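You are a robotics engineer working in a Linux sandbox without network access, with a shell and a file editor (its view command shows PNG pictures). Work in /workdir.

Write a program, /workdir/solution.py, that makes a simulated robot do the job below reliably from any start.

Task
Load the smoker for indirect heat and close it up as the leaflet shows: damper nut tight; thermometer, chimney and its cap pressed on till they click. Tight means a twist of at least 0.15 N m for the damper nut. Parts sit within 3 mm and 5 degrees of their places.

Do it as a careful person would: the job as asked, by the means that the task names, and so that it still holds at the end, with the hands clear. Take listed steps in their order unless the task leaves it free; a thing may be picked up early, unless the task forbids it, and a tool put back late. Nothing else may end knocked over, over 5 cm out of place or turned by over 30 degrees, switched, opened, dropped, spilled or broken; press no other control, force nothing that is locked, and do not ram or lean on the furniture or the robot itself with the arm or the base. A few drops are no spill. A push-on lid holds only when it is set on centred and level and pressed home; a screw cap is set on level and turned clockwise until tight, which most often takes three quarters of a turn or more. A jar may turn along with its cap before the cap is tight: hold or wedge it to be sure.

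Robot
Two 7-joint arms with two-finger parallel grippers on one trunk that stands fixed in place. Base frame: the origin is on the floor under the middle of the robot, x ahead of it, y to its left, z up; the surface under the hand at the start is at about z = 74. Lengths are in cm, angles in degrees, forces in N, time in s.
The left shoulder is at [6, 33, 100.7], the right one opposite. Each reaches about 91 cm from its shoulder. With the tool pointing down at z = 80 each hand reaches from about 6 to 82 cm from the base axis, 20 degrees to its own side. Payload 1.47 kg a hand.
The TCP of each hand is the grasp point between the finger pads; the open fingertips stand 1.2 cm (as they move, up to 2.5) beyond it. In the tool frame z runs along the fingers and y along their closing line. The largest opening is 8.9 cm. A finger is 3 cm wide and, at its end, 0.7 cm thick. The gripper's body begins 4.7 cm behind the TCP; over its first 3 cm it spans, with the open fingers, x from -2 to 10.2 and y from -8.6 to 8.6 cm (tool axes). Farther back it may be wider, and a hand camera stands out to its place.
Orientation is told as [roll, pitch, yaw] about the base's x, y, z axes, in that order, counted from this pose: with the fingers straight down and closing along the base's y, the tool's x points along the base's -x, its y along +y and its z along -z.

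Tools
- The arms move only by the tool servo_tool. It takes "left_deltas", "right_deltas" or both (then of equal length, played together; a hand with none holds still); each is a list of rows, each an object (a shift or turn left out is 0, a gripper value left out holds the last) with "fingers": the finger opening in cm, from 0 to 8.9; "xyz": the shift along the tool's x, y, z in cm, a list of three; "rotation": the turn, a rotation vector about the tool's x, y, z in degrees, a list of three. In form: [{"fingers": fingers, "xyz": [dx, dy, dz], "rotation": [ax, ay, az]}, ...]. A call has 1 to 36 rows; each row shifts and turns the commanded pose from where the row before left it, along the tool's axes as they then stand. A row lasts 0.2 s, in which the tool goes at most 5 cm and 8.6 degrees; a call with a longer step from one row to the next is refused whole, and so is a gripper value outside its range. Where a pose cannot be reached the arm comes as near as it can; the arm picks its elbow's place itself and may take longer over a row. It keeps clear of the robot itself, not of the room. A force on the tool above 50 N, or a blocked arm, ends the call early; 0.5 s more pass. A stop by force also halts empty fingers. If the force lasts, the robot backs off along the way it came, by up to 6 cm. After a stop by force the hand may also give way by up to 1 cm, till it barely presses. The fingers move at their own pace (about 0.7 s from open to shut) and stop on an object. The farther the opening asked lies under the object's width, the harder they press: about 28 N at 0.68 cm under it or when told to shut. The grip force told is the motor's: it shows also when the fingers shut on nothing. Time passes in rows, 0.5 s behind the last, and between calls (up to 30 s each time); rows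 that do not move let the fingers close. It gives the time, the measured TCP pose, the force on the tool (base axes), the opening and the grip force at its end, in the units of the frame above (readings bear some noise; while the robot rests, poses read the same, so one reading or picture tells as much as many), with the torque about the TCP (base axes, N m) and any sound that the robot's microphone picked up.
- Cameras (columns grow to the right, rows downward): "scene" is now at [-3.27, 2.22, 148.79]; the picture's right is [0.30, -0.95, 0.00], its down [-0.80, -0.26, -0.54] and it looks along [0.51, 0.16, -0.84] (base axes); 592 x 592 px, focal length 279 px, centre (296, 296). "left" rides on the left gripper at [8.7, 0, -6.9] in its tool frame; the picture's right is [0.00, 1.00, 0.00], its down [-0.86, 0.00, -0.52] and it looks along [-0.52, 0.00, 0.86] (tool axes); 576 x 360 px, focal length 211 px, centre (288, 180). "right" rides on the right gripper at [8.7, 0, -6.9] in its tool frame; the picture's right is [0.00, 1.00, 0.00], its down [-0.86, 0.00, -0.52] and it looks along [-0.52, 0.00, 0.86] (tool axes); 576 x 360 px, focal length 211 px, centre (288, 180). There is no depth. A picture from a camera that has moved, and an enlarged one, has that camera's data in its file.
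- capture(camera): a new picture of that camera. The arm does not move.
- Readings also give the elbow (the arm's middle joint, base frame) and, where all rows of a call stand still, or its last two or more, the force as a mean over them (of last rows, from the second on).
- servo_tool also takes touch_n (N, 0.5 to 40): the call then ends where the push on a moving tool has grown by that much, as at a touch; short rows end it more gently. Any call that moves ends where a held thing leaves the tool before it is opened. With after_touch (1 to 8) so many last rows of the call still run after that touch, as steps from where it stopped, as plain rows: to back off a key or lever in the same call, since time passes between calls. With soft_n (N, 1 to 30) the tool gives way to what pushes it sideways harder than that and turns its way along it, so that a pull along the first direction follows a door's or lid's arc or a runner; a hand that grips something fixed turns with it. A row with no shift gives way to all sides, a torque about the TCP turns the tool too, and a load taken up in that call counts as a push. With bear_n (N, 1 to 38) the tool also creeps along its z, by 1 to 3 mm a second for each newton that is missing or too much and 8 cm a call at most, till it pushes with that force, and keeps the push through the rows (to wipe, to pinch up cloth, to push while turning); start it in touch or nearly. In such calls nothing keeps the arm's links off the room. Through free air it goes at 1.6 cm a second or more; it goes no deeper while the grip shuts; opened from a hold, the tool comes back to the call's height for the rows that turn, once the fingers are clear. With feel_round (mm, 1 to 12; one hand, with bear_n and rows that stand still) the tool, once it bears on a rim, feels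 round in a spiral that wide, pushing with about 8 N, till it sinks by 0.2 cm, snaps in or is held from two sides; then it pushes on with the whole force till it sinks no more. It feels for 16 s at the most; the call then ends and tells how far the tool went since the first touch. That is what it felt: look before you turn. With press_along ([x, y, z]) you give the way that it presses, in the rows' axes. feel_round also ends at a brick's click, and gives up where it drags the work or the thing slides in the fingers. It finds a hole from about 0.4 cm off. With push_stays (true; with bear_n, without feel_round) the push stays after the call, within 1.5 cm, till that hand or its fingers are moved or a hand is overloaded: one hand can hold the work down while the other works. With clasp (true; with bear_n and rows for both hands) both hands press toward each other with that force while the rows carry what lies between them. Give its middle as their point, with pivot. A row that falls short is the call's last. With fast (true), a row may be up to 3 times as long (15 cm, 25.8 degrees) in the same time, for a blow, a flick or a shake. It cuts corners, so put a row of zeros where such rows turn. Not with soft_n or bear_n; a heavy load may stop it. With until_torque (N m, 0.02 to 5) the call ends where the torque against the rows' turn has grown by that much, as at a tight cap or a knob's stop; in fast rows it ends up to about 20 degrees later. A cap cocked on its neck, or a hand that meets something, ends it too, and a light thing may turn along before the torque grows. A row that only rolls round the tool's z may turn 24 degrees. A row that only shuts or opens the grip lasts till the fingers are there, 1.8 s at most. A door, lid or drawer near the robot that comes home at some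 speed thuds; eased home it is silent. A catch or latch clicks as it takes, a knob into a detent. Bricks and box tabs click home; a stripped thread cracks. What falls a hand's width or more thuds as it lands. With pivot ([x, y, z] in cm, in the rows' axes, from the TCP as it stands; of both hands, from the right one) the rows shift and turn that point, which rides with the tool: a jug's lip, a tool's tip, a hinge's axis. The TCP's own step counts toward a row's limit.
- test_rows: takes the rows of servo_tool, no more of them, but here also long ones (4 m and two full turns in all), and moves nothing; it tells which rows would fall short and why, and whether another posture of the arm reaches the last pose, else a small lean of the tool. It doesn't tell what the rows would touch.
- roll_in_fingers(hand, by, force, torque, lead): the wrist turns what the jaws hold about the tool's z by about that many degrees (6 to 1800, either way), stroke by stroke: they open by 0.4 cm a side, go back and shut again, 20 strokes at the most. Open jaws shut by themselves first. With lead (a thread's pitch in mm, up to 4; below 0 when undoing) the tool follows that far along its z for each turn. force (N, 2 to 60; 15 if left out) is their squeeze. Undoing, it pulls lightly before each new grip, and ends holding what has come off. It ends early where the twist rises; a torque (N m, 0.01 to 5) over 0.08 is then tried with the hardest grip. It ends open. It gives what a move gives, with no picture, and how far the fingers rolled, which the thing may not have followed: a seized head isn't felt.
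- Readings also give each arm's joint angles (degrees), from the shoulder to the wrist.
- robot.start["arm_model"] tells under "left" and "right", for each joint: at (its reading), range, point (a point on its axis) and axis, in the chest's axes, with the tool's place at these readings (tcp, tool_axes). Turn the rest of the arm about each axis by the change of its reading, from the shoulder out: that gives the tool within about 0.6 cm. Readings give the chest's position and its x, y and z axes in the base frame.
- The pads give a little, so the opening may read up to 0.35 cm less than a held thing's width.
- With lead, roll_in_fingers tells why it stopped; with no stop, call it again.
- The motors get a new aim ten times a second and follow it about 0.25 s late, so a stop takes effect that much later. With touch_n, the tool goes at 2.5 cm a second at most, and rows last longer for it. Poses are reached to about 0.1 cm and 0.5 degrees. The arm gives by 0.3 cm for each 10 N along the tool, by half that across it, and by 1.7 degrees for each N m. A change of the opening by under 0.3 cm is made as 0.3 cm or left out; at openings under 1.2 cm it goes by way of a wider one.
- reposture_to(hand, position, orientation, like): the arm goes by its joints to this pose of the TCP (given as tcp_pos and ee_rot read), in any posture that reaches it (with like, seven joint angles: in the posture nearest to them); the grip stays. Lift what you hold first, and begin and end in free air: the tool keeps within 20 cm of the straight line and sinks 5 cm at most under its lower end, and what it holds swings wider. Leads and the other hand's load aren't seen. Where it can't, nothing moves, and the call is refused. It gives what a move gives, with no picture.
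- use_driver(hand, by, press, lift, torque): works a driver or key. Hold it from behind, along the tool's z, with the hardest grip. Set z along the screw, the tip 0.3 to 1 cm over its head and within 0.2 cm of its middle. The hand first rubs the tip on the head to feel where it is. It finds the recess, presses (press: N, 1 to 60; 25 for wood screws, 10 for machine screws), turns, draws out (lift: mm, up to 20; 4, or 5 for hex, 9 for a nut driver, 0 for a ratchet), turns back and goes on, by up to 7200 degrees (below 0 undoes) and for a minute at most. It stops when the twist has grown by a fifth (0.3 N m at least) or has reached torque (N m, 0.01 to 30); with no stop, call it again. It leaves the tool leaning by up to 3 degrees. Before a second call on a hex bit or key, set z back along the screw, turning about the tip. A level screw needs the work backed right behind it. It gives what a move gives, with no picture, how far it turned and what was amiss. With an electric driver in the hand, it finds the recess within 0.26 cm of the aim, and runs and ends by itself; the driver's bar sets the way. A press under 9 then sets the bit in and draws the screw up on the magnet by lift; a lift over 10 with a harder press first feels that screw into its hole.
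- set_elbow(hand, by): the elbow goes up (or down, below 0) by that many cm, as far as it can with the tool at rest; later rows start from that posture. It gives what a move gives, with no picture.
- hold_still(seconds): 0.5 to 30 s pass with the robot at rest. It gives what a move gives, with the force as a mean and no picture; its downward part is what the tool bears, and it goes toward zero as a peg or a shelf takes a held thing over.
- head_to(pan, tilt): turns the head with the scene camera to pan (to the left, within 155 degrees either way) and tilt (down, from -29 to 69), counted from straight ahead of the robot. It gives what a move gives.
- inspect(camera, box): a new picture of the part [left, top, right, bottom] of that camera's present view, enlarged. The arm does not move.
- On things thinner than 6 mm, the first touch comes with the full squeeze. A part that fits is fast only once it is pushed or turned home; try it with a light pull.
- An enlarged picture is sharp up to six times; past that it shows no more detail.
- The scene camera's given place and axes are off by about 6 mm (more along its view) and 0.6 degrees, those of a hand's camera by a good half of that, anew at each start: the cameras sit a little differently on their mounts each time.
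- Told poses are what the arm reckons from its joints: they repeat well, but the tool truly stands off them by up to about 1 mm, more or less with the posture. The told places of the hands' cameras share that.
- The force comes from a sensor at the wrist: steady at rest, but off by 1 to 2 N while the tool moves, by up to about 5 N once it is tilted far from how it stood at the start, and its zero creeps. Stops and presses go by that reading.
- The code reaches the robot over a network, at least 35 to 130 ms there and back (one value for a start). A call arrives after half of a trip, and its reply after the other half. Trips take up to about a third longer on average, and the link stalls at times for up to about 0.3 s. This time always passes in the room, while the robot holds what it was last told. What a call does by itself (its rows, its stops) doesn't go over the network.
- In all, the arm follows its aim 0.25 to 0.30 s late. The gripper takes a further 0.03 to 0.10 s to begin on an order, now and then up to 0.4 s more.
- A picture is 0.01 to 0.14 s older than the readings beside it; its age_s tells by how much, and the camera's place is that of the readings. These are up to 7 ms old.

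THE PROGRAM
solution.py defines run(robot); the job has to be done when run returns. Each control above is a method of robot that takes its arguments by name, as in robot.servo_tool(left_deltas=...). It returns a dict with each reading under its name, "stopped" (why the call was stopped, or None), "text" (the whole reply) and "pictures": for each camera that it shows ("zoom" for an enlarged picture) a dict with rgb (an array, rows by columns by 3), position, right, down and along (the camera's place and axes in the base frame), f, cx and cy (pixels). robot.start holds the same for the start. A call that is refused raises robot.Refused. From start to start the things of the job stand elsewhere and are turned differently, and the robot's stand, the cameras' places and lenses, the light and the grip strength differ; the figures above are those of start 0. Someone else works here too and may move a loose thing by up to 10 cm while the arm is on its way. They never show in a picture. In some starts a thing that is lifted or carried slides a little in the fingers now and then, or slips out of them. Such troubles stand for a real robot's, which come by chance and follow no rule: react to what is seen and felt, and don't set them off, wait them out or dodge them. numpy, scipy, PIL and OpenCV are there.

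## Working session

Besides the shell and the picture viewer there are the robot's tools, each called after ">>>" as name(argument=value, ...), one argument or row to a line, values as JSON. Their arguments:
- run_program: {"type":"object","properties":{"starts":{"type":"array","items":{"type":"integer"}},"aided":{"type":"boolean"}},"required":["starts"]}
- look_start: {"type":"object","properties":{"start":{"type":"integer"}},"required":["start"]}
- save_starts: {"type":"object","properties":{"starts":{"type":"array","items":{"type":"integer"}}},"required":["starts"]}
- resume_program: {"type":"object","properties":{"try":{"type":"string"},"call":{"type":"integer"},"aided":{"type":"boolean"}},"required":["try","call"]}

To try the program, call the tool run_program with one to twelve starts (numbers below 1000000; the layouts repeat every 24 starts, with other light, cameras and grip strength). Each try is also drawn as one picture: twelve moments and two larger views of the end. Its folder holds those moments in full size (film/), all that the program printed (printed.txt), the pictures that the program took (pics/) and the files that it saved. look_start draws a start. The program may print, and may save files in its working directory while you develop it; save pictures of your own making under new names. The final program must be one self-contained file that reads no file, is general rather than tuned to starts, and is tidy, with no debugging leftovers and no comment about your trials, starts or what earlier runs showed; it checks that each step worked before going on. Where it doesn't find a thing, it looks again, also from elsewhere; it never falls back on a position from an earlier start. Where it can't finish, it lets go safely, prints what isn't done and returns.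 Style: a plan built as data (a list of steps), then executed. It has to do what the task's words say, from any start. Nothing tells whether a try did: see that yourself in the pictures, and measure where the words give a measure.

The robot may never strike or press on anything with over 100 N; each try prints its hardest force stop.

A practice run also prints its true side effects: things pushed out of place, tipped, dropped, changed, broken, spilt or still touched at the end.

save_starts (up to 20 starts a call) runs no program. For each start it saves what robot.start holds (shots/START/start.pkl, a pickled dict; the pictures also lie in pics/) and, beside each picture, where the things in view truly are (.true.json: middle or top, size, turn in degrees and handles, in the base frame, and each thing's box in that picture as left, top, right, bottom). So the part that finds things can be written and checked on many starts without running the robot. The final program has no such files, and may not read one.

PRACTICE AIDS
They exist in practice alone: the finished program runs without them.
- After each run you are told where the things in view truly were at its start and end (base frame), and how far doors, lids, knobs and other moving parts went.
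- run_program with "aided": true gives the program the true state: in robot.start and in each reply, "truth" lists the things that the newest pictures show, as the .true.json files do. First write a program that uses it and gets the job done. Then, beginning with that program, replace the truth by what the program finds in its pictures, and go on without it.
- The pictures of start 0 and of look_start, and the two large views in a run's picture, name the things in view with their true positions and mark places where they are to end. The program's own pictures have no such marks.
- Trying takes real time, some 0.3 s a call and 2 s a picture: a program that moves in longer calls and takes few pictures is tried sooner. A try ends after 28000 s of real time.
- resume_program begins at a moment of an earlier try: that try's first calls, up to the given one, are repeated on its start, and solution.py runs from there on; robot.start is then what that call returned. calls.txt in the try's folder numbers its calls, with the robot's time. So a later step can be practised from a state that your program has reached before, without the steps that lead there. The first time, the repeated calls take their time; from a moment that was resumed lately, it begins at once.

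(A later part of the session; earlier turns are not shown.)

```bash
cd /workdir; cat src/70_handling.py
```

```text
# ---------------------------------------------------------------------------------------- handling

IN_HAND, SLID = (0.4, 0.05, 0.5, 1, 8, 1), (1, 0.2, 1, 4, 25, 4)
IN_PLACE = (0.4, 0.4, 0.001, 0.01, 0.01, 4)
NUDGES = [(0, 0), (0, 0.14), (0, -0.14), (0.22, 0), (-0.22, 0), (0, 0.28), (0, -0.28),
          *product((0.25, -0.25), (0.2, -0.2)), (0, 0.07), (0, -0.07)]


class OutOfReach(Setback):
    """Neither hand has a way to a part."""


class Handler:
    """Takes the things of a scene from place to place."""

    def __init__(self, scene):
        self.scene = scene

    # Planning.

    def options(self, parts, goals, max_tilt):
        scene = self.scene
        found = [way for part in parts for way in transfers(scene.arms, part, goals, scene.things, max_tilt)]
        return sorted(found, key=lambda transfer: transfer.cost + 0.3 * scene.parked(transfer.arm))

    def choose(self, parts, goals, max_tilt):
        """The best transfer of one of the parts to one of the goals that an arm can follow, or None."""
        scene, refused = self.scene, []
        for transfer in self.options(parts, goals, max_tilt):
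            arm, part = transfer.arm, transfer.part
            pick, place = transfer.origin @ transfer.grip, raised(transfer.goal @ transfer.carry, transfer.drop)
            if any(arm is other and max(gap(pick, a)[1], gap(place, b)[1]) < 14 for other, a, b in refused):
                continue
            scene.make_way(arm)
            above_pick, above_place = (scene.hover_over(arm, pose, 7, transfer.opening) for pose in (pick, place))
            there = route(arm, scene.relief(), arm.pose, above_pick, min(arm.opening, transfer.opening))
            onward = there and route(arm, scene.relief(part), above_pick, above_place, transfer.hold.width,
                                     apply(inverse(transfer.carry), part.kind.shape.surface))
            if onward and arm.can_follow([*there, pick]) and arm.can_follow([*there, *onward, place]):
                return transfer
            refused.append((arm, pick, place))
            if len(refused) == 20:
                break
        return None

    def free_spots(self, part):
        """Free places on the bench that lie well apart, those in easy reach of both arms first."""
        bench, relief = self.scene.bench, self.scene.relief(part)
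        radius = length((part.kind.shape.corners - part.kind.shape.middle)[:, :2]).max()
        spots = np.array([bench.pose @ frame(x, y) for x, y in product(range(-30, 18, 2), range(-46, 47, 2))
                          if abs(x) + radius < 29 and abs(y) + radius < 45])
        room = np.vstack([circle(r, 0.1) for r in np.arange(0.5, radius + 2)])
        spots = spots[relief.lift(spots, room, 1) <= 0]
        costs = length(spots[:, :2, 3] - (40, 0)) + 3 * relief.lift(spots, circle(radius + 5, 0), 2)
        chosen = []
        for spot in spots[np.argsort(costs)]:
            if all(gap(spot, other)[0] > 9 for other in chosen):
                chosen.append(spot)
        return chosen

    def stage(self, part, suits=lambda trial: True):
        """Moves a part to a free place, to lie there in a way that suits. Tells whether there was a way."""
        kind = part.kind
        for spot, rest in product(self.free_spots(part)[:6], kind.rests):
            yaws = (0,) if kind.fold == 0 and not tilt_of(rest) else range(0, 360 // (kind.fold or 1), 45)
            poses = [spot @ frame(yaw=yaw) @ rest for yaw in yaws]
            if self.options([part], poses, MAX_TILT):
                poses = [pose for pose in poses if suits(Thing(kind, pose))]
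                transfer = poses and self.choose([part], poses, MAX_TILT)
                if transfer:
                    with self.holding(transfer):
                        self.set_aside(transfer)
                    return True
        return False

    # Carrying.

    @contextmanager
    def holding(self, transfer):
        """Picks the part up. After a setback it is put back, or looked for if it has left the fingers."""
        arm, part = transfer.arm, transfer.part
        try:
            self.pick(transfer)
            yield
        except Setback:
            if arm.load and arm.grips():
                with suppress(Setback):
                    arm.move(self.scene.hover_over(arm, arm.pose, max(transfer.goal[2, 3] + 8 - part.pose[2, 3], 3)), step=1.5)
                    self.set_aside(transfer._replace(goal=transfer.origin, drop=0), insist=True)
            if arm.load:
                self.lay_down(arm)
                self.scene.look_for(part)
            raise

    def pick(self, transfer):
        scene, arm, part, hold = self.scene, transfer.arm, transfer.part, transfer.hold
        scene.go(arm, scene.hover_over(arm, part.pose @ transfer.grip, 7, transfer.opening), transfer.opening)
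        for height in (HEAD_ROOM, 0):
            if not scene.refit(part, [arm.look_at(part)], reach=0.6):
                self.back_off(arm, part, "is not where it was")
            scene.relocate(part, nearest_turn(part.kind, part.pose, transfer.origin))
            target = raised(part.pose @ transfer.grip, height)
            arm.align(raised(target, arm.pose[2, 3] - target[2, 3]), 0.12)
            if arm.feel_to(target, 4) > 0.3:
                self.back_off(arm, part, "is hemmed in")
        arm.align(target, 0.12)
        arm.set_fingers(hold.width - hold.squeeze)
        if not arm.grips() or abs(arm.opening - hold.width) > 0.4:
            arm.set_fingers(transfer.opening)
            self.back_off(arm, part, "was not gripped as it should be")
        slack = (inverse(arm.pose) @ part.pose - inverse(transfer.grip))[:3, 3]
        arm.take(part, frame(slack[0], 0, slack[2]) @ inverse(transfer.carry))
        if np.allclose(transfer.grip, transfer.carry):
            part.trace = trace_of(part, arm.look_at(part), scene.things)
        arm.move(raised(arm.pose, 1), step=0.5)
        arm.move(scene.hover_over(arm, raised(arm.pose, -1), 4), step=1.5)
        self.check_load(arm, arm.look_at(part))

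    def back_off(self, arm, part, reason):
        arm.move(self.scene.hover_over(arm, arm.pose, 4), step=2)
        self.scene.look_for(part)
        raise Setback(f"the {part.kind.name} {reason}")

    def check_load(self, arm, view):
        """Finds out whether the part has slid in the fingers, and how far."""
        part, others = arm.load, self.scene.besides(arm.load)
        outline = apply(part.pose, part.kind.shape.outline(apply(inverse(part.pose), view.eye))[0])
        if part.kind.small and hidden_by(others, outline, view.eye).any():
            return
        before = support_of(part, visible_edges(part, [view], others))
        for trace, spread, reach in ((part.trace, IN_HAND, 0.9), (None, SLID, 1.8)):
            trial = Thing(part.kind, part.pose, trace=trace)
            fit([trial], [view], others, spread, reach, view.tool[:3, :3])
            if trial.support > max(before + CLEARLY, SURE):
                arm.take(part, inverse(view.tool) @ nearest_turn(part.kind, trial.pose, part.pose))
            if max(trial.support, before) > SURE:
                break
        part.trace = trace_of(part, view, others)

    def let_go(self, arm):
        if arm.load:
            arm.release()
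        arm.set_fingers(release_opening(arm.opening))
        arm.move(raised(arm.pose, 2), step=0.7)
        arm.move(self.scene.hover_over(arm, raised(arm.pose, -2), 8), step=2)

    def lay_down(self, arm):
        """Lowers what is still in the fingers onto whatever lies below, and lets go."""
        if arm.grips():
            with suppress(Lost):
                arm.feel_to(raised(arm.pose, TABLE - apply(arm.pose, arm.load_points)[:, 2].min()), 3)
        self.let_go(arm)

    def set_aside(self, transfer, insist=False):
        """Sets the part in hand down at the transfer's goal, as a loose thing."""
        arm, part = transfer.arm, transfer.part
        landing = Landing(self, transfer, self.scene.bench, Fit(), insist)
        landing.bring()
        if not landing.lower(landing.drop or -0.5) and landing.height > landing.drop + 1.5 and not insist:
            raise Setback(f"something is in the way of the {part.kind.name}")
        self.let_go(arm)
        part.pose = nearest_turn(part.kind, transfer.goal, part.pose) if part.kind.fold else transfer.goal
        if not self.scene.refit(part, [arm.look_at(part)]):
            self.scene.look_for(part)

    # Working on a part where it is.

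    def reach(self, part, grips, costs, opening, price=lambda arm, poses: 0):
        """Brings an arm to just over the handiest of some tool poses in a part's frame."""
        scene = self.scene
        poses = (part.pose @ part.kind.symmetries[None] @ grips[:, None]).reshape(-1, 4, 4)
        totals, drops = Site(scene.arms, scene.things, part, poses[0, :3, 3]).place_costs(poses, opening, MAX_TILT)
        totals += [np.repeat(costs, len(part.kind.symmetries)) + price(arm, poses) + 0.3 * arm.effort(poses).clip(0, 4)
                   for arm in scene.arms]
        totals[:, drops > 0] = np.inf
        for which, index in zip(*np.unravel_index(np.argsort(totals, axis=None)[:12], totals.shape)):
            arm, pose = scene.arms[which], poses[index]
            with suppress(Setback):
                if np.isfinite(totals[which, index]):
                    scene.go(arm, scene.hover_over(arm, pose, 6, opening + 0.1), opening, then=[pose])
                    arm.move(raised(pose, 1.8), step=2)
                    arm.align(raised(pose, 1.8))
                    return arm, pose
        raise OutOfReach(f"no hand can get at the {part.kind.name}")

    def grip_in_place(self, part, hold, price=lambda arm, poses: 0):
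        grips, _, costs = grips_of(hold)
        arm, pose = self.reach(part, grips, costs, hold.width + 1.2, price)
        if arm.feel_to(pose, 4) > 0.3:
            self.let_go(arm)
            raise Setback(f"the fingers do not get round the {part.kind.name}")
        arm.set_fingers(hold.width - hold.squeeze)
        if not arm.grips():
            self.let_go(arm)
            raise Setback(f"the fingers missed the {part.kind.name}")
        return arm

    @contextmanager
    def touching(self, part, opening):
        """Sets the fingertips on top of a part."""
        arm, pose = self.reach(part, *touches_of(part.kind, opening), opening)
        try:
            if arm.feel_to(raised(pose, -1), 2.5, 0.2) < 0.2:
                raise Setback(f"the fingertips missed the {part.kind.name}")
            yield arm
        finally:
            arm.rise(1.2)
            arm.move(self.scene.hover_over(arm, arm.pose, 5), step=2)

    def drag(self, part, goal):
        """Slides a part a little way with the fingertips on its top. Returns the arm that did it."""
        motion = slide(part.pose, goal, part.kind.shape.middle)
        lag = frame(*0.07 * unit(apply(motion, part.middle) - part.middle))
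        for opening in (2.5, 0) if abs(yaw_of(motion)) > 3 else (0,):
            with suppress(OutOfReach), self.touching(part, opening) as arm:
                arm.rub_to(lag @ motion @ arm.pose, 3)
                self.scene.relocate(part, goal)
                return arm
        raise OutOfReach(f"no fingertip can get at the {part.kind.name}")

    def shove(self, part, hold, motion):
        """Grips a part where it stands and slides it, with all that is in it."""
        arm = self.grip_in_place(part, hold)
        start = arm.pose
        try:
            for _ in range(2):
                if gap(arm.pose, motion @ start)[0] > 0.1:
                    arm.servo(rows_through(arm.pose, pace(arm.pose, [motion @ start], 0.3, 1)) + [{}])
            self.scene.relocate(part, slide(start, arm.pose, (0, 0, 0)) @ part.pose)
        finally:
            part.views = ()
            self.let_go(arm)
        self.scene.examine(part)

    def draw_firebox(self, box, by):
        """Draws the firebox by its rim, the freest way that leads toward the robot. Tells whether there was one."""
        scene = self.scene
        relief = Relief([thing for thing in scene.things if box not in thing.stack])
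        shifts = [frame(share * by * np.cos(a), share * by * np.sin(a))
                  for share in (1, 0.85, 0.7, 0.5) for a in np.radians([180, 160, 200, 140, 220])]
        free = [shift for shift in shifts if relief.lift((shift @ box.pose)[None], box.kind.shape.surface, 0.5)[0] <= 0]
        if not free:
            return False
        rims = [Hold(((*point, 12.28),), 0.85, 1, (1.5,), spins=(spin, spin + 180))
                for point, spin in (((13.62, 0), 90), ((-13.62, 0), 90), ((0, 9.12), 0), ((0, -9.12), 0))]
        self.shove(box, min(rims, key=lambda rim: apply(box.pose, rim.points[0])[0]), min(free, key=lambda shift: shift[0, 3]))
        return True


class Fit(NamedTuple):
    """How a part goes into its place."""
    entry: float = 0              # the height over its place from which it has to fit in
    pin: bool = False             # whether it goes onto a pin or into a hole
    max_tilt: float = 35          # of the tool
    detour: tuple = (0, 0)        # how far aside it comes down to its entry
    slack: float = 0.3            # the height over its place under which nothing else can stop it


class Landing:
    """A carried part's way to its place."""

    def __init__(self, handler, transfer, base, fit, insist=False):
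        self.handler, self.transfer, self.base, self.fit, self.insist = handler, transfer, base, fit, insist
        self.scene, self.arm, self.part, self.drop = handler.scene, transfer.arm, transfer.part, transfer.drop
        self.seat, self.planned = inverse(base.pose) @ transfer.goal, inverse(transfer.carry)

    def tool(self, height=0.0, aside=(0, 0)):
        """The tool's pose when the part is at a height over its place, and aside from it along the base's axes."""
        goal = self.base.pose @ frame(*aside) @ self.seat
        if self.part.kind.fold == 0:
            goal = nearest_turn(self.part.kind, goal, goal @ self.transfer.carry @ self.arm.load_pose)
        return raised(goal @ inverse(self.arm.load_pose), height)

    @property
    def height(self):
        """How high the part is over its place."""
        return self.arm.pose[2, 3] - self.tool()[2, 3]

    def allow_for_slide(self):
        """Makes sure that the hand still has room at the place after the part has slid in it."""
        distance, angle = gap(self.planned, self.arm.load_pose)
        if distance > 0.25 or angle > 3:
            site = Site([self.arm], self.scene.things, self.part, self.tool()[:3, 3])
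            costs, drops = site.place_costs(self.tool()[None], self.transfer.hold.width, self.fit.max_tilt + 20)
            if np.isfinite(costs.min()):
                self.drop, self.planned = drops[0], self.arm.load_pose
            elif self.insist:
                self.arm.take(self.part, inverse(self.transfer.carry))
            else:
                raise Setback(f"the {self.part.kind.name} has slid too far in the fingers")

    def bring(self):
        """Carries the part to just over its place."""
        scene, arm, detour = self.scene, self.arm, self.fit.detour
        self.allow_for_slide()
        lowest = self.tool(self.drop, detour)
        above = scene.hover_over(arm, lowest, max(scene.relief().lift(lowest[None], arm.load_points, 1)[0] + 1.5, 5))
        scene.go(arm, above)
        self.sight()
        arm.align(self.tool(self.height, detour))

    def sight(self):
        """Looks at the part in hand and at what it goes onto, in one view."""
        scene, part = self.scene, self.part
        near = np.vstack([apply(part.pose, part.kind.shape.hull), part.middle + block(-6, 6, -6, 6, -5, -5)])
        view = self.arm.look(near if part.kind.small else None)
        self.handler.check_load(self.arm, view)
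        self.allow_for_slide()
        shown = [thing for thing in self.base.stack if thing is not scene.bench and scene.shows([view], thing)]
        if shown and max(support_of(thing, visible_edges(thing, [view], scene.things)) for thing in shown) < 0.12:
            raise Setback(f"the {self.base.kind.name} is not where it was")

    def lower(self, height, aside=(0, 0), step=0.16):
        """Lowers the part to a height over its place, or till it touches. Tells whether it got there."""
        self.arm.align(self.tool(self.height, aside))
        if self.height > height:
            self.arm.feel_to(self.tool(height, aside), 3, step)
        return self.height < (height + 0.3 if height > 0 else self.fit.slack)

    def land(self):
        """Brings the part down till it rests. Where it catches on an edge, the way in is felt for."""
        arm, entry = self.arm, self.fit.entry
        self.bring()
        last_look = max(entry + 0.7, self.drop)
        if self.height > last_look + 1 and self.lower(last_look, self.fit.detour, 0.4):
            self.sight()
        for nudge in [(0, 0)] * 3 if self.fit.pin else NUDGES:
            if self.lower(self.drop or -0.3, nudge):
                return
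            if self.height > max(entry, self.drop) + 0.9:
                break
            if (self.fit.pin or self.height < entry - 1) and self.feel_in():
                return
            arm.move(raised(arm.pose, max(entry + 0.7 - self.height, 0) if self.fit.pin else 0.6), step=0.6)
            self.sight()
        raise Setback(f"the {self.part.kind.name} does not go down")

    def feel_in(self):
        self.arm.bear_down(6, feel_round=4)
        if self.height < self.fit.entry - 0.3:
            self.arm.feel_to(raised(self.arm.pose, min((self.drop or -0.3) - self.height, -0.1)), 3, 0.16)
        return self.height < self.drop + self.fit.slack
```

```bash
cd /workdir; cat src/60_scene.py src/40_arm.py
```

```text
# ------------------------------------------------------------------------------------------- scene

SEEN = 0.3                        # the least support of a thing that is where it is taken to be
SURE = 0.5                        # the support that leaves no doubt about its pose
CLEARLY = 0.2                     # the gain in support from which a thing counts as having moved
SEARCH_ORDER = [[FIREBOX, LID], [BASKET, PAN, GRATE, BOARD, MEAT, STICK], [BAFFLE],
                [BRIQUETTE, CUP, DAMPER, NUT, THERMOMETER, PIPE, CAP]]
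FLOORS = {BOARD: 0.8, FIREBOX: 2.9, PAN: 0.15, GRATE: 0.47, LID: 6.2}
PARKED = {name: frame(26, 52 * side, 110, 100 * side) @ DOWN for name, side in HANDS.items()}


class Scene:
    """What stands on the bench, and the arms that move about over it and look at it."""

    def __init__(self, robot, kinds):
        self.readings = dict(robot.start, clicks=0)
        self.arms = [Arm(robot, name, self.readings) for name in HANDS]
        self.bench = Thing(BENCH, frame(), found=False)
        self.inventory = [self.bench] + [Thing(kind, frame(), found=False) for kind in kinds]
        self.asides = cycle((0, 4, -4, 2, -2))

    @property
    def clicks(self):
        return self.readings["clicks"]

    @property
    def things(self):
        return [thing for thing in self.inventory if all(link.found for link in thing.stack)]

    @property
    def standing(self):
        return [thing for thing in self.things if all(thing is not arm.load for arm in self.arms)]

    def besides(self, thing):
        return [other for other in self.things if other is not thing]

    def relief(self, without=None):
        return Relief([thing for thing in self.standing if thing is not without])

    def relocate(self, thing, pose):
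        """Moves a thing in the model, and with it all that rests on it."""
        for other in self.inventory:
            if other.base is thing:
                self.relocate(other, pose @ inverse(thing.pose) @ other.pose)
        thing.pose = pose

    # Getting about.

    def go(self, arm, pose, opening=None, then=()):
        """Takes an arm to a pose, round and over everything known, once the other arm is out of the way."""
        if pose is not PARKED[arm.name]:
            self.make_way(arm)
        poses = route(arm, self.relief(), arm.pose, pose, min(arm.opening, 9 if opening is None else opening), arm.load_points)
        if poses is None or not arm.can_follow([*poses, *then]):
            raise Setback(f"there is no way for the {arm.name} arm")
        arm.move(*poses, opening=opening)

    def make_way(self, arm):
        for other in self.arms:
            if other is not arm:
                self.park(other)

    def parked(self, arm):
        return gap(arm.pose, PARKED[arm.name])[0] < 3

    def park(self, arm):
        if not self.parked(arm):
            self.go(arm, PARKED[arm.name])
            arm.unwind()

    def hover_over(self, arm, pose, height, opening=None):
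        """The highest pose, up to a height over the given one, that suits the arm and is clear of the shelf."""
        poses = np.array([raised(pose, h) for h in [*np.arange(height, HEAD_ROOM, -0.5), HEAD_ROOM]])
        fine = (arm.strain(poses) < 1.05) & (shelf_room(self.bench, poses, hand_points(opening or arm.opening)) > 1.6)
        return poses[np.argmax(fine) if fine.any() else -1]

    # Looking.

    def survey(self):
        """Looks down on the whole bench, each time from other spots, and finds whatever is not known yet."""
        views, aside = [], next(self.asides)
        for arm, spots in zip(self.arms, ((22, 50), (-28, -2))):
            views += self.overhead(arm, [(41 + aside, y + aside, 95 * arm.side) for y in spots])
        if not self.bench.found:
            for arm in self.arms:
                arm.camera.learn_from_fingers([view for view in views if view.camera is arm.camera])
            self.bench.pose, self.bench.found = find_bench(views), True
        x, y = self.bench.pose[:2, 3]
        for arm, spots in zip(self.arms[::-1], ((-14, -38), (36, 10))):
            views += self.overhead(arm, [(x + 13 - aside, y + spot + aside, 180) for spot in spots])
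        fit([self.bench], views)
        self.take_stock(views, (x - 36, y - 60), (x + 34, y + 60))
        fit([thing for thing in self.standing if thing.kind in (FIREBOX, LID, BASKET, PAN, STICK) and not thing.base],
            views, self.things, calibrate=True)
        for thing in self.standing[1:]:
            if not thing.base and thing.views:
                fit([thing], thing.views, self.things, reach=0.3)

    def overhead(self, arm, spots):
        views = []
        for x, y, heading in spots:
            pose = looking_at(np.array([x, y, TABLE]), 39, heading, 90)
            if self.bench.found:
                self.go(arm, pose, 8.9)
            else:
                arm.move(*sweep_poses(arm, arm.pose, pose), opening=8.9)
            views += [arm.look(), arm.look(block(-18, 18, -18, 18, 0, 0) + (x, y, TABLE))]
        return views

    def look_round(self, point, radius, count, wider=()):
        """Views of what lies within a radius of a point, and within any wider ones, from as many sides as asked."""
        relief, views = self.relief(), []
        poses = np.array([looking_at(point, max(22, 1.8 * radius) + farther, heading, elevation)
                          for farther, heading, elevation in product((0, 8, 18), range(0, 360, 20), (90, 75, 60, 48, 35))])
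        eyes, targets = (poses @ CAMERA_MOUNT)[:, :3, 3], point + block(-1.5, 1.5, -1.5, 1.5, 0.5, 0.5)
        screens = [thing for thing in self.standing if length(thing.middle - point) > 2]
        costs = np.array([4 * hidden_by(screens, targets, eye).mean() for eye in eyes])
        room = shelf_room(self.bench, poses, hand_points(8.9))
        costs += length(eyes - point) / 20 + (tilt_of(poses @ DOWN) / 60) ** 2 + np.interp(room, (1.4, 3), (2, 0))
        costs += angle_between(eyes - point, np.array([0, 0, 1])) > 50
        costs[(relief.hand_lift(poses, 8.9, 2) > -2) | (room < 1.4)] = np.inf
        for _ in range(count + 3):
            totals = np.array([np.where(relief.arm_lift(arm, poses) > 0, np.inf, costs + arm.effort(poses)) for arm in self.arms])
            which, index = np.unravel_index(totals.argmin(), totals.shape)
            if len(views) == count * (1 + len(wider)) or not np.isfinite(totals.min()):
                break
            costs += 3 * np.clip(1 - angle_between(eyes - point, eyes[index] - point) / 40, 0, 1)
            with suppress(Setback):
                self.go(self.arms[which], poses[index], 8.9)
                views += [self.arms[which].look(point + r * np.vstack([np.eye(3), -np.eye(3)])) for r in (radius, *wider)]
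        if not views:
            raise Setback("there is nowhere to look from")
        return views

    def shows(self, views, thing):
        """Whether the views take in enough of a thing's place to tell if it is there."""
        spans = [span.sum() for _, _, span in visible_edges(thing, views, self.things).values()]
        return max(spans, default=0) > 2.5 * thing.kind.shape.radius

    def refit(self, thing, views, spread=ON_TABLE, reach=0.7, gain=0.0):
        """Improves a thing's pose by new views. Tells whether they show it within about reach of where it was.

        Its earlier views go on counting unless the new ones clearly show it elsewhere.
        It stays as it is unless its support grows by the gain.
        """
        others, trial = self.besides(thing), Thing(thing.kind, thing.pose)
        before = support_of(trial, visible_edges(trial, views, others))
        fit([trial], views, others, spread, reach)
        thing.support = trial.support
        if trial.support < SEEN:
            return False
        if thing.views and (trial.support < before + CLEARLY or length(trial.middle - thing.middle) < 0.3):
            views, trial.pose = best_views([*thing.views, *views], thing.middle, 6), thing.pose
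            fit([trial], views, others, spread, 0.3)
        thing.views = views
        if not gain or thing.support > before + gain:
            self.relocate(thing, trial.pose)
        return True

    def take_stock(self, views, low, high, floors=()):
        """Forgets loose things that the views no longer show, and searches them for the missing ones."""
        for thing in self.standing[1:]:
            near = best_views(views, thing.middle, 4)
            if not thing.base and sum(self.shows([view], thing) for view in near) >= 2:
                thing.found = self.refit(thing, near)
        for kinds, least in product(SEARCH_ORDER, (0.55, 0.43, 0.33)):
            missing = [thing for thing in self.inventory if not thing.found and thing.kind in kinds]
            if missing:
                boards = [(t, TABLE + FLOORS[BOARD]) for t in self.things if t.kind is BOARD and BRIQUETTE in kinds]
                for find in search([thing.kind for thing in missing], views, self.things, low, high,
                                   [(self.bench, TABLE), *boards, *floors], least):
                    thing = next(thing for thing in missing if thing.kind is find.kind and not thing.found)
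                    self.relocate(thing, find.pose)
                    thing.found, thing.support, thing.views = True, find.support, best_views(views, find.middle, 5)

    def floors_near(self, point, within):
        """The level surfaces near a point, as (the thing each belongs to, height)."""
        return [(thing, thing.pose[2, 3] + FLOORS[thing.kind]) for thing in self.standing
                if thing.kind in FLOORS and length((thing.middle - point)[:2]) < thing.kind.shape.radius + within]

    def examine(self, thing):
        """Finds out from close by, and from several sides, just how a thing lies."""
        small, middle = thing.kind.small, thing.middle
        views = self.look_round(middle, thing.kind.shape.radius + 3 * small, 2 + small)
        if small:
            heights = [TABLE] + [height for _, height in self.floors_near(middle, 2)]
            pose_freely(thing, views, self.besides(thing), heights)
            thing.views = views
        else:
            self.refit(thing, views)
        if thing.support < (SEEN if thing.base else SURE):
            self.look_for(thing.stack[0])
            if thing not in self.things or length(thing.middle - middle) > 1:
                raise Setback(f"the {thing.kind.name} is not where it was")

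    def look_for(self, thing):
        """Searches round the place of a thing that is no longer there. Returns the views."""
        near, radius = thing.middle, 13 + thing.kind.shape.radius
        thing.found, thing.base = False, None
        floors = [floor for floor in self.floors_near(near, 12) if floor[0].kind is not BOARD]
        views = self.look_round(np.array([*near[:2], TABLE + 3]), radius, 3)
        self.take_stock(views, near[:2] - radius - 8, near[:2] + radius + 8, floors)
        return views

    def find(self, candidates):
        """Those of the things whose place is known, after surveying the bench afresh if there are none."""
        self.survey_until(lambda: set(candidates) & set(self.things))
        found = [thing for thing in candidates if thing in self.things]
        if not found:
            raise Setback(f"the {candidates[0].kind.name} is nowhere to be seen")
        return found

    def survey_until(self, content):
        for _ in range(2):
            if not content():
                self.survey()
# --------------------------------------------------------------------------------------------- arm

class Lost(Setback):
    """The part has left the fingers."""


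def pace(start, poses, step, angle):
    """Poses along straight lines through the given ones, at most a step and an angle apart."""
    paced = []
    for a, b in zip([start, *poses], poses):
        distance, turned = gap(a, b)
        count = max(int(np.ceil(max(distance / step, turned / angle) - 1e-6)), 1)
        paced += [between(a, b, (k + 1) / count) for k in range(count)]
    return paced


def rows_through(start, poses):
    motions = [motion_of(inverse(a) @ b) for a, b in zip([start, *poses], poses)]
    return [{"xyz": motion[:3].tolist(), "rotation": motion[3:].tolist()} for motion in motions]


AT_EASE = [10, -50, -30, 127, -23, 97, -95]


class Arm:
    """One arm with its gripper and camera. Both arms share the latest readings."""

    def __init__(self, robot, name, readings):
        self.robot, self.name, self.side, self.readings = robot, name, HANDS[name], readings
        self.shoulder = np.add(readings["chest position"], (6, 33 * self.side, 0))
        self.camera = Camera(readings["pictures"][name]["position"] - (self.pose @ CAMERA_MOUNT)[:3, 3])
        self.load = None              # the thing in the fingers
        self.load_pose = None         # its pose in the tool frame

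    def read(self, what):
        return self.readings[f"{self.name}_{what}"]

    @property
    def pose(self):
        pose = frame(*self.read("tcp_pos"))
        pose[:3, :3] = Rotation.from_euler("xyz", self.read("ee_rot"), degrees=True).as_matrix()
        return pose @ DOWN

    @property
    def opening(self):
        return max(self.read("grip_width"), 0.0)

    @property
    def load_points(self):
        return apply(self.load_pose, self.load.kind.shape.surface) if self.load else None

    def take(self, part, pose):
        """Notes that the fingers hold a part at a pose in the tool frame."""
        self.load, self.load_pose = part, pose
        part.pose, part.base, part.views = self.pose @ pose, None, ()

    def release(self):
        self.load.trace, self.load = None, None

    def call(self, control, **arguments):
        reply = getattr(self.robot, control)(**arguments)
        self.readings.update(reply)
        self.readings["clicks"] += any(sound in str(reply.get("heard")) for sound in ("snap", "click"))
        if self.load:
            self.load.pose = self.pose @ self.load_pose
        return reply

    def servo(self, rows, **options):
        """Plays the rows. Returns the reply of the call that was stopped, or else of the last."""
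        for first in range(0, len(rows), 36):
            reply = self.call("servo_tool", **{f"{self.name}_deltas": rows[first:first + 36]}, **options)
            if reply["stopped"]:
                break
        if self.load and not self.grips():
            raise Lost(f"the {self.load.kind.name} left the fingers")
        return reply

    def grips(self):
        return self.opening > 0.12 and self.read("gripper_force") > 1

    def move(self, *poses, step=3.5, opening=None):
        """Moves through free air. Fingers that are to open do so at the end, and those that are to close do so first."""
        rows = rows_through(self.pose, pace(self.pose, poses, step, 8.2)) + [{}]
        if opening is not None and abs(opening - self.opening) > 0.15:
            fingers = [{"fingers": float(opening)}, {}, {}]
            rows = fingers + rows if opening < self.opening else rows[:-1] + fingers
        reply = self.servo(rows)
        distance, angle = gap(self.pose, poses[-1])
        if reply["stopped"] or distance > 1 or angle > 4:
            raise Setback(f"the {self.name} arm did not get there: {reply['stopped'] or 'it fell short'}")

    def align(self, pose, within=0.07):
        """Moves a short way, as exactly as the arm can."""
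        for _ in range(3):
            distance, angle = gap(self.pose, pose)
            if angle > 0.6:
                self.move(pose, step=1.5)
            elif distance > within:
                self.move(frame(*(pose - self.pose)[:3, 3]) @ self.pose, step=1.5)

    def feel_to(self, pose, force, step=0.4):
        """Moves toward a pose till something resists. Returns how far it then still is from it."""
        self.servo(rows_through(self.pose, pace(self.pose, [pose], step, 2)), touch_n=force)
        return length(pose[:3, 3] - self.pose[:3, 3])

    def bear_down(self, force, rows=(), seconds=1.0, **options):
        """Presses straight down, through the rows and for some seconds more."""
        self.servo([*rows, *[{}] * round(seconds / 0.2)], bear_n=force, press_along=(-self.pose[2, :3]).tolist(), **options)

    def rub_to(self, pose, force):
        """Bears down with a force and slides, at the height it is at, to a pose that lies close by."""
        self.bear_down(force, seconds=0.6)
        level = raised(pose, self.pose[2, 3] - pose[2, 3])
        self.bear_down(force, rows_through(self.pose, pace(self.pose, [level], 0.1, 1.5)), 0.2)
        short = frame(*(pose - self.pose)[:2, 3])
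        if length(short[:2, 3]) > 0.12:
            self.bear_down(force, rows_through(self.pose, pace(self.pose, [short @ self.pose], 0.1, 1.5)), 0.2)

    def rise(self, by):
        """Goes straight up from a press, after which the arm's aim still lies deeper than the tool."""
        height = self.pose[2, 3] + by
        for _ in range(4):
            if self.pose[2, 3] < height - 0.4:
                self.servo(rows_through(self.pose, pace(self.pose, [raised(self.pose, by)], 0.7, 8)) + [{}])

    def set_fingers(self, opening):
        self.servo([{"fingers": float(np.clip(opening, 0, 8.9))}, {}])

    def unwind(self):
        """Brings the elbow back up where a long reach has left the arm in an awkward posture."""
        if self.read("elbow")[2] < 118 or np.abs(self.read("joint angles")[:3]).max() > 100:
            self.call("reposture_to", hand=self.name, position=self.read("tcp_pos"), orientation=self.read("ee_rot"), like=AT_EASE)

    def can_follow(self, poses):
        kept = [poses[i] for i in np.unique(np.linspace(len(poses) - 1, 0, 34).round().astype(int))]
        reply = self.call("test_rows", **{f"{self.name}_deltas": rows_through(self.pose, kept)})
        return f"{self.name} hand would fall short" not in reply

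    def look(self, points=None):
        """A view from the hand, enlarged to the points if there are any."""
        box = np.array([0, 0, 576, 360])
        if points is not None:
            local = apply(inverse(self.pose @ CAMERA_MOUNT @ twist(self.camera.offset)), points)
            lens = self.robot.start["pictures"][self.name]
            pixels = np.clip(lens["f"] * local[:, :2] / np.maximum(local[:, 2:], 1) + box[2:] / 2, 0, box[2:])
            size = box[2:] * np.clip(((np.ptp(pixels, axis=0) + 16) / box[2:]).max(), 0.2, 1)
            corner = np.clip((pixels.min(0) + pixels.max(0) - size) / 2, 0, box[2:] - size)
            box = np.r_[corner, corner + size].round().astype(int)
        if box[2] - box[0] > 520:
            picture = self.call("capture", camera=self.name)["pictures"][self.name]
        else:
            picture = self.call("inspect", camera=self.name, box=box.tolist())["pictures"]["zoom"]
        return View(picture, self.camera, self.opening)

    def look_at(self, thing):
        shape = thing.kind.shape
        return self.look(apply(thing.pose, shape.middle + 1.4 * (shape.hull - shape.middle)))

    def effort(self, poses):
        """What it takes the arm to go to each of the poses; infinity for those near its limits."""
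        strain, turns = self.strain(poses), self.heading(poses)[0] - self.heading(self.pose)[0]
        ways = length(poses[:, :3, 3] - self.pose[:3, 3])
        return np.where(strain < 0.9, strain + ways / 60 + np.abs(turns) / 200, np.inf)

    def heading(self, poses):
        """The tool's yaw, counted within the range that the last joint can turn through."""
        out = poses[..., :3, 3] - 24.7 * poses[..., :3, 2] - self.shoulder
        azimuth = np.degrees(np.arctan2(out[..., 1], out[..., 0]))
        turned = self.side * (yaw_of(poses @ DOWN) - azimuth) % 360
        return azimuth + self.side * turned, turned

    def forearm(self, poses):
        """Where the wrist joint lies from the shoulder, and by what angle the forearm dips toward it."""
        along = poses[..., :3, 2]
        back = self.shoulder - (poses[..., :3, 3] - 24.7 * along)
        out = 7.6 * unit(back - np.sum(back * along, axis=-1, keepdims=True) * along) - back
        reach = length(out)
        spread = np.arccos(np.clip((35.1 ** 2 + reach ** 2 - 29.8 ** 2) / (70.2 * reach), -1, 1))
        return out, np.degrees(spread - np.arcsin(out[..., 2] / reach)) + 12.7

    def links(self, poses):
        """Points in the middle of the wrist's motor and of the forearm, taken to hang low, as arrays of x, y and z."""
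        out, dip = self.forearm(poses)
        back = unit(np.c_[-unit(out[:, :2]), np.tan(np.radians(np.clip(dip / 2, -80, 60)))])
        across = unit(np.cross(poses[:, :3, 2], back))
        return np.transpose(self.shoulder + out + [-5 * across, 5 * across, 0 * back, 7 * back, 14 * back, 21 * back])

    def strain(self, poses):
        """How hard the poses are for the arm: nothing when they are easy, 1 at the limit of what is safe."""
        along, (out, dip) = poses[..., :3, 2], self.forearm(poses)
        reach = length(out)
        bend = np.degrees(np.arctan2(-along[..., 2], np.sum(along[..., :2] * unit(out[..., :2]), axis=-1))) - dip
        return np.max([np.zeros_like(reach), (reach - 56) / 7, (22 - reach) / 8, (15 - bend) / 40,
                       (np.abs(self.heading(poses)[1] - 176) - 125) / 42], axis=0)
```

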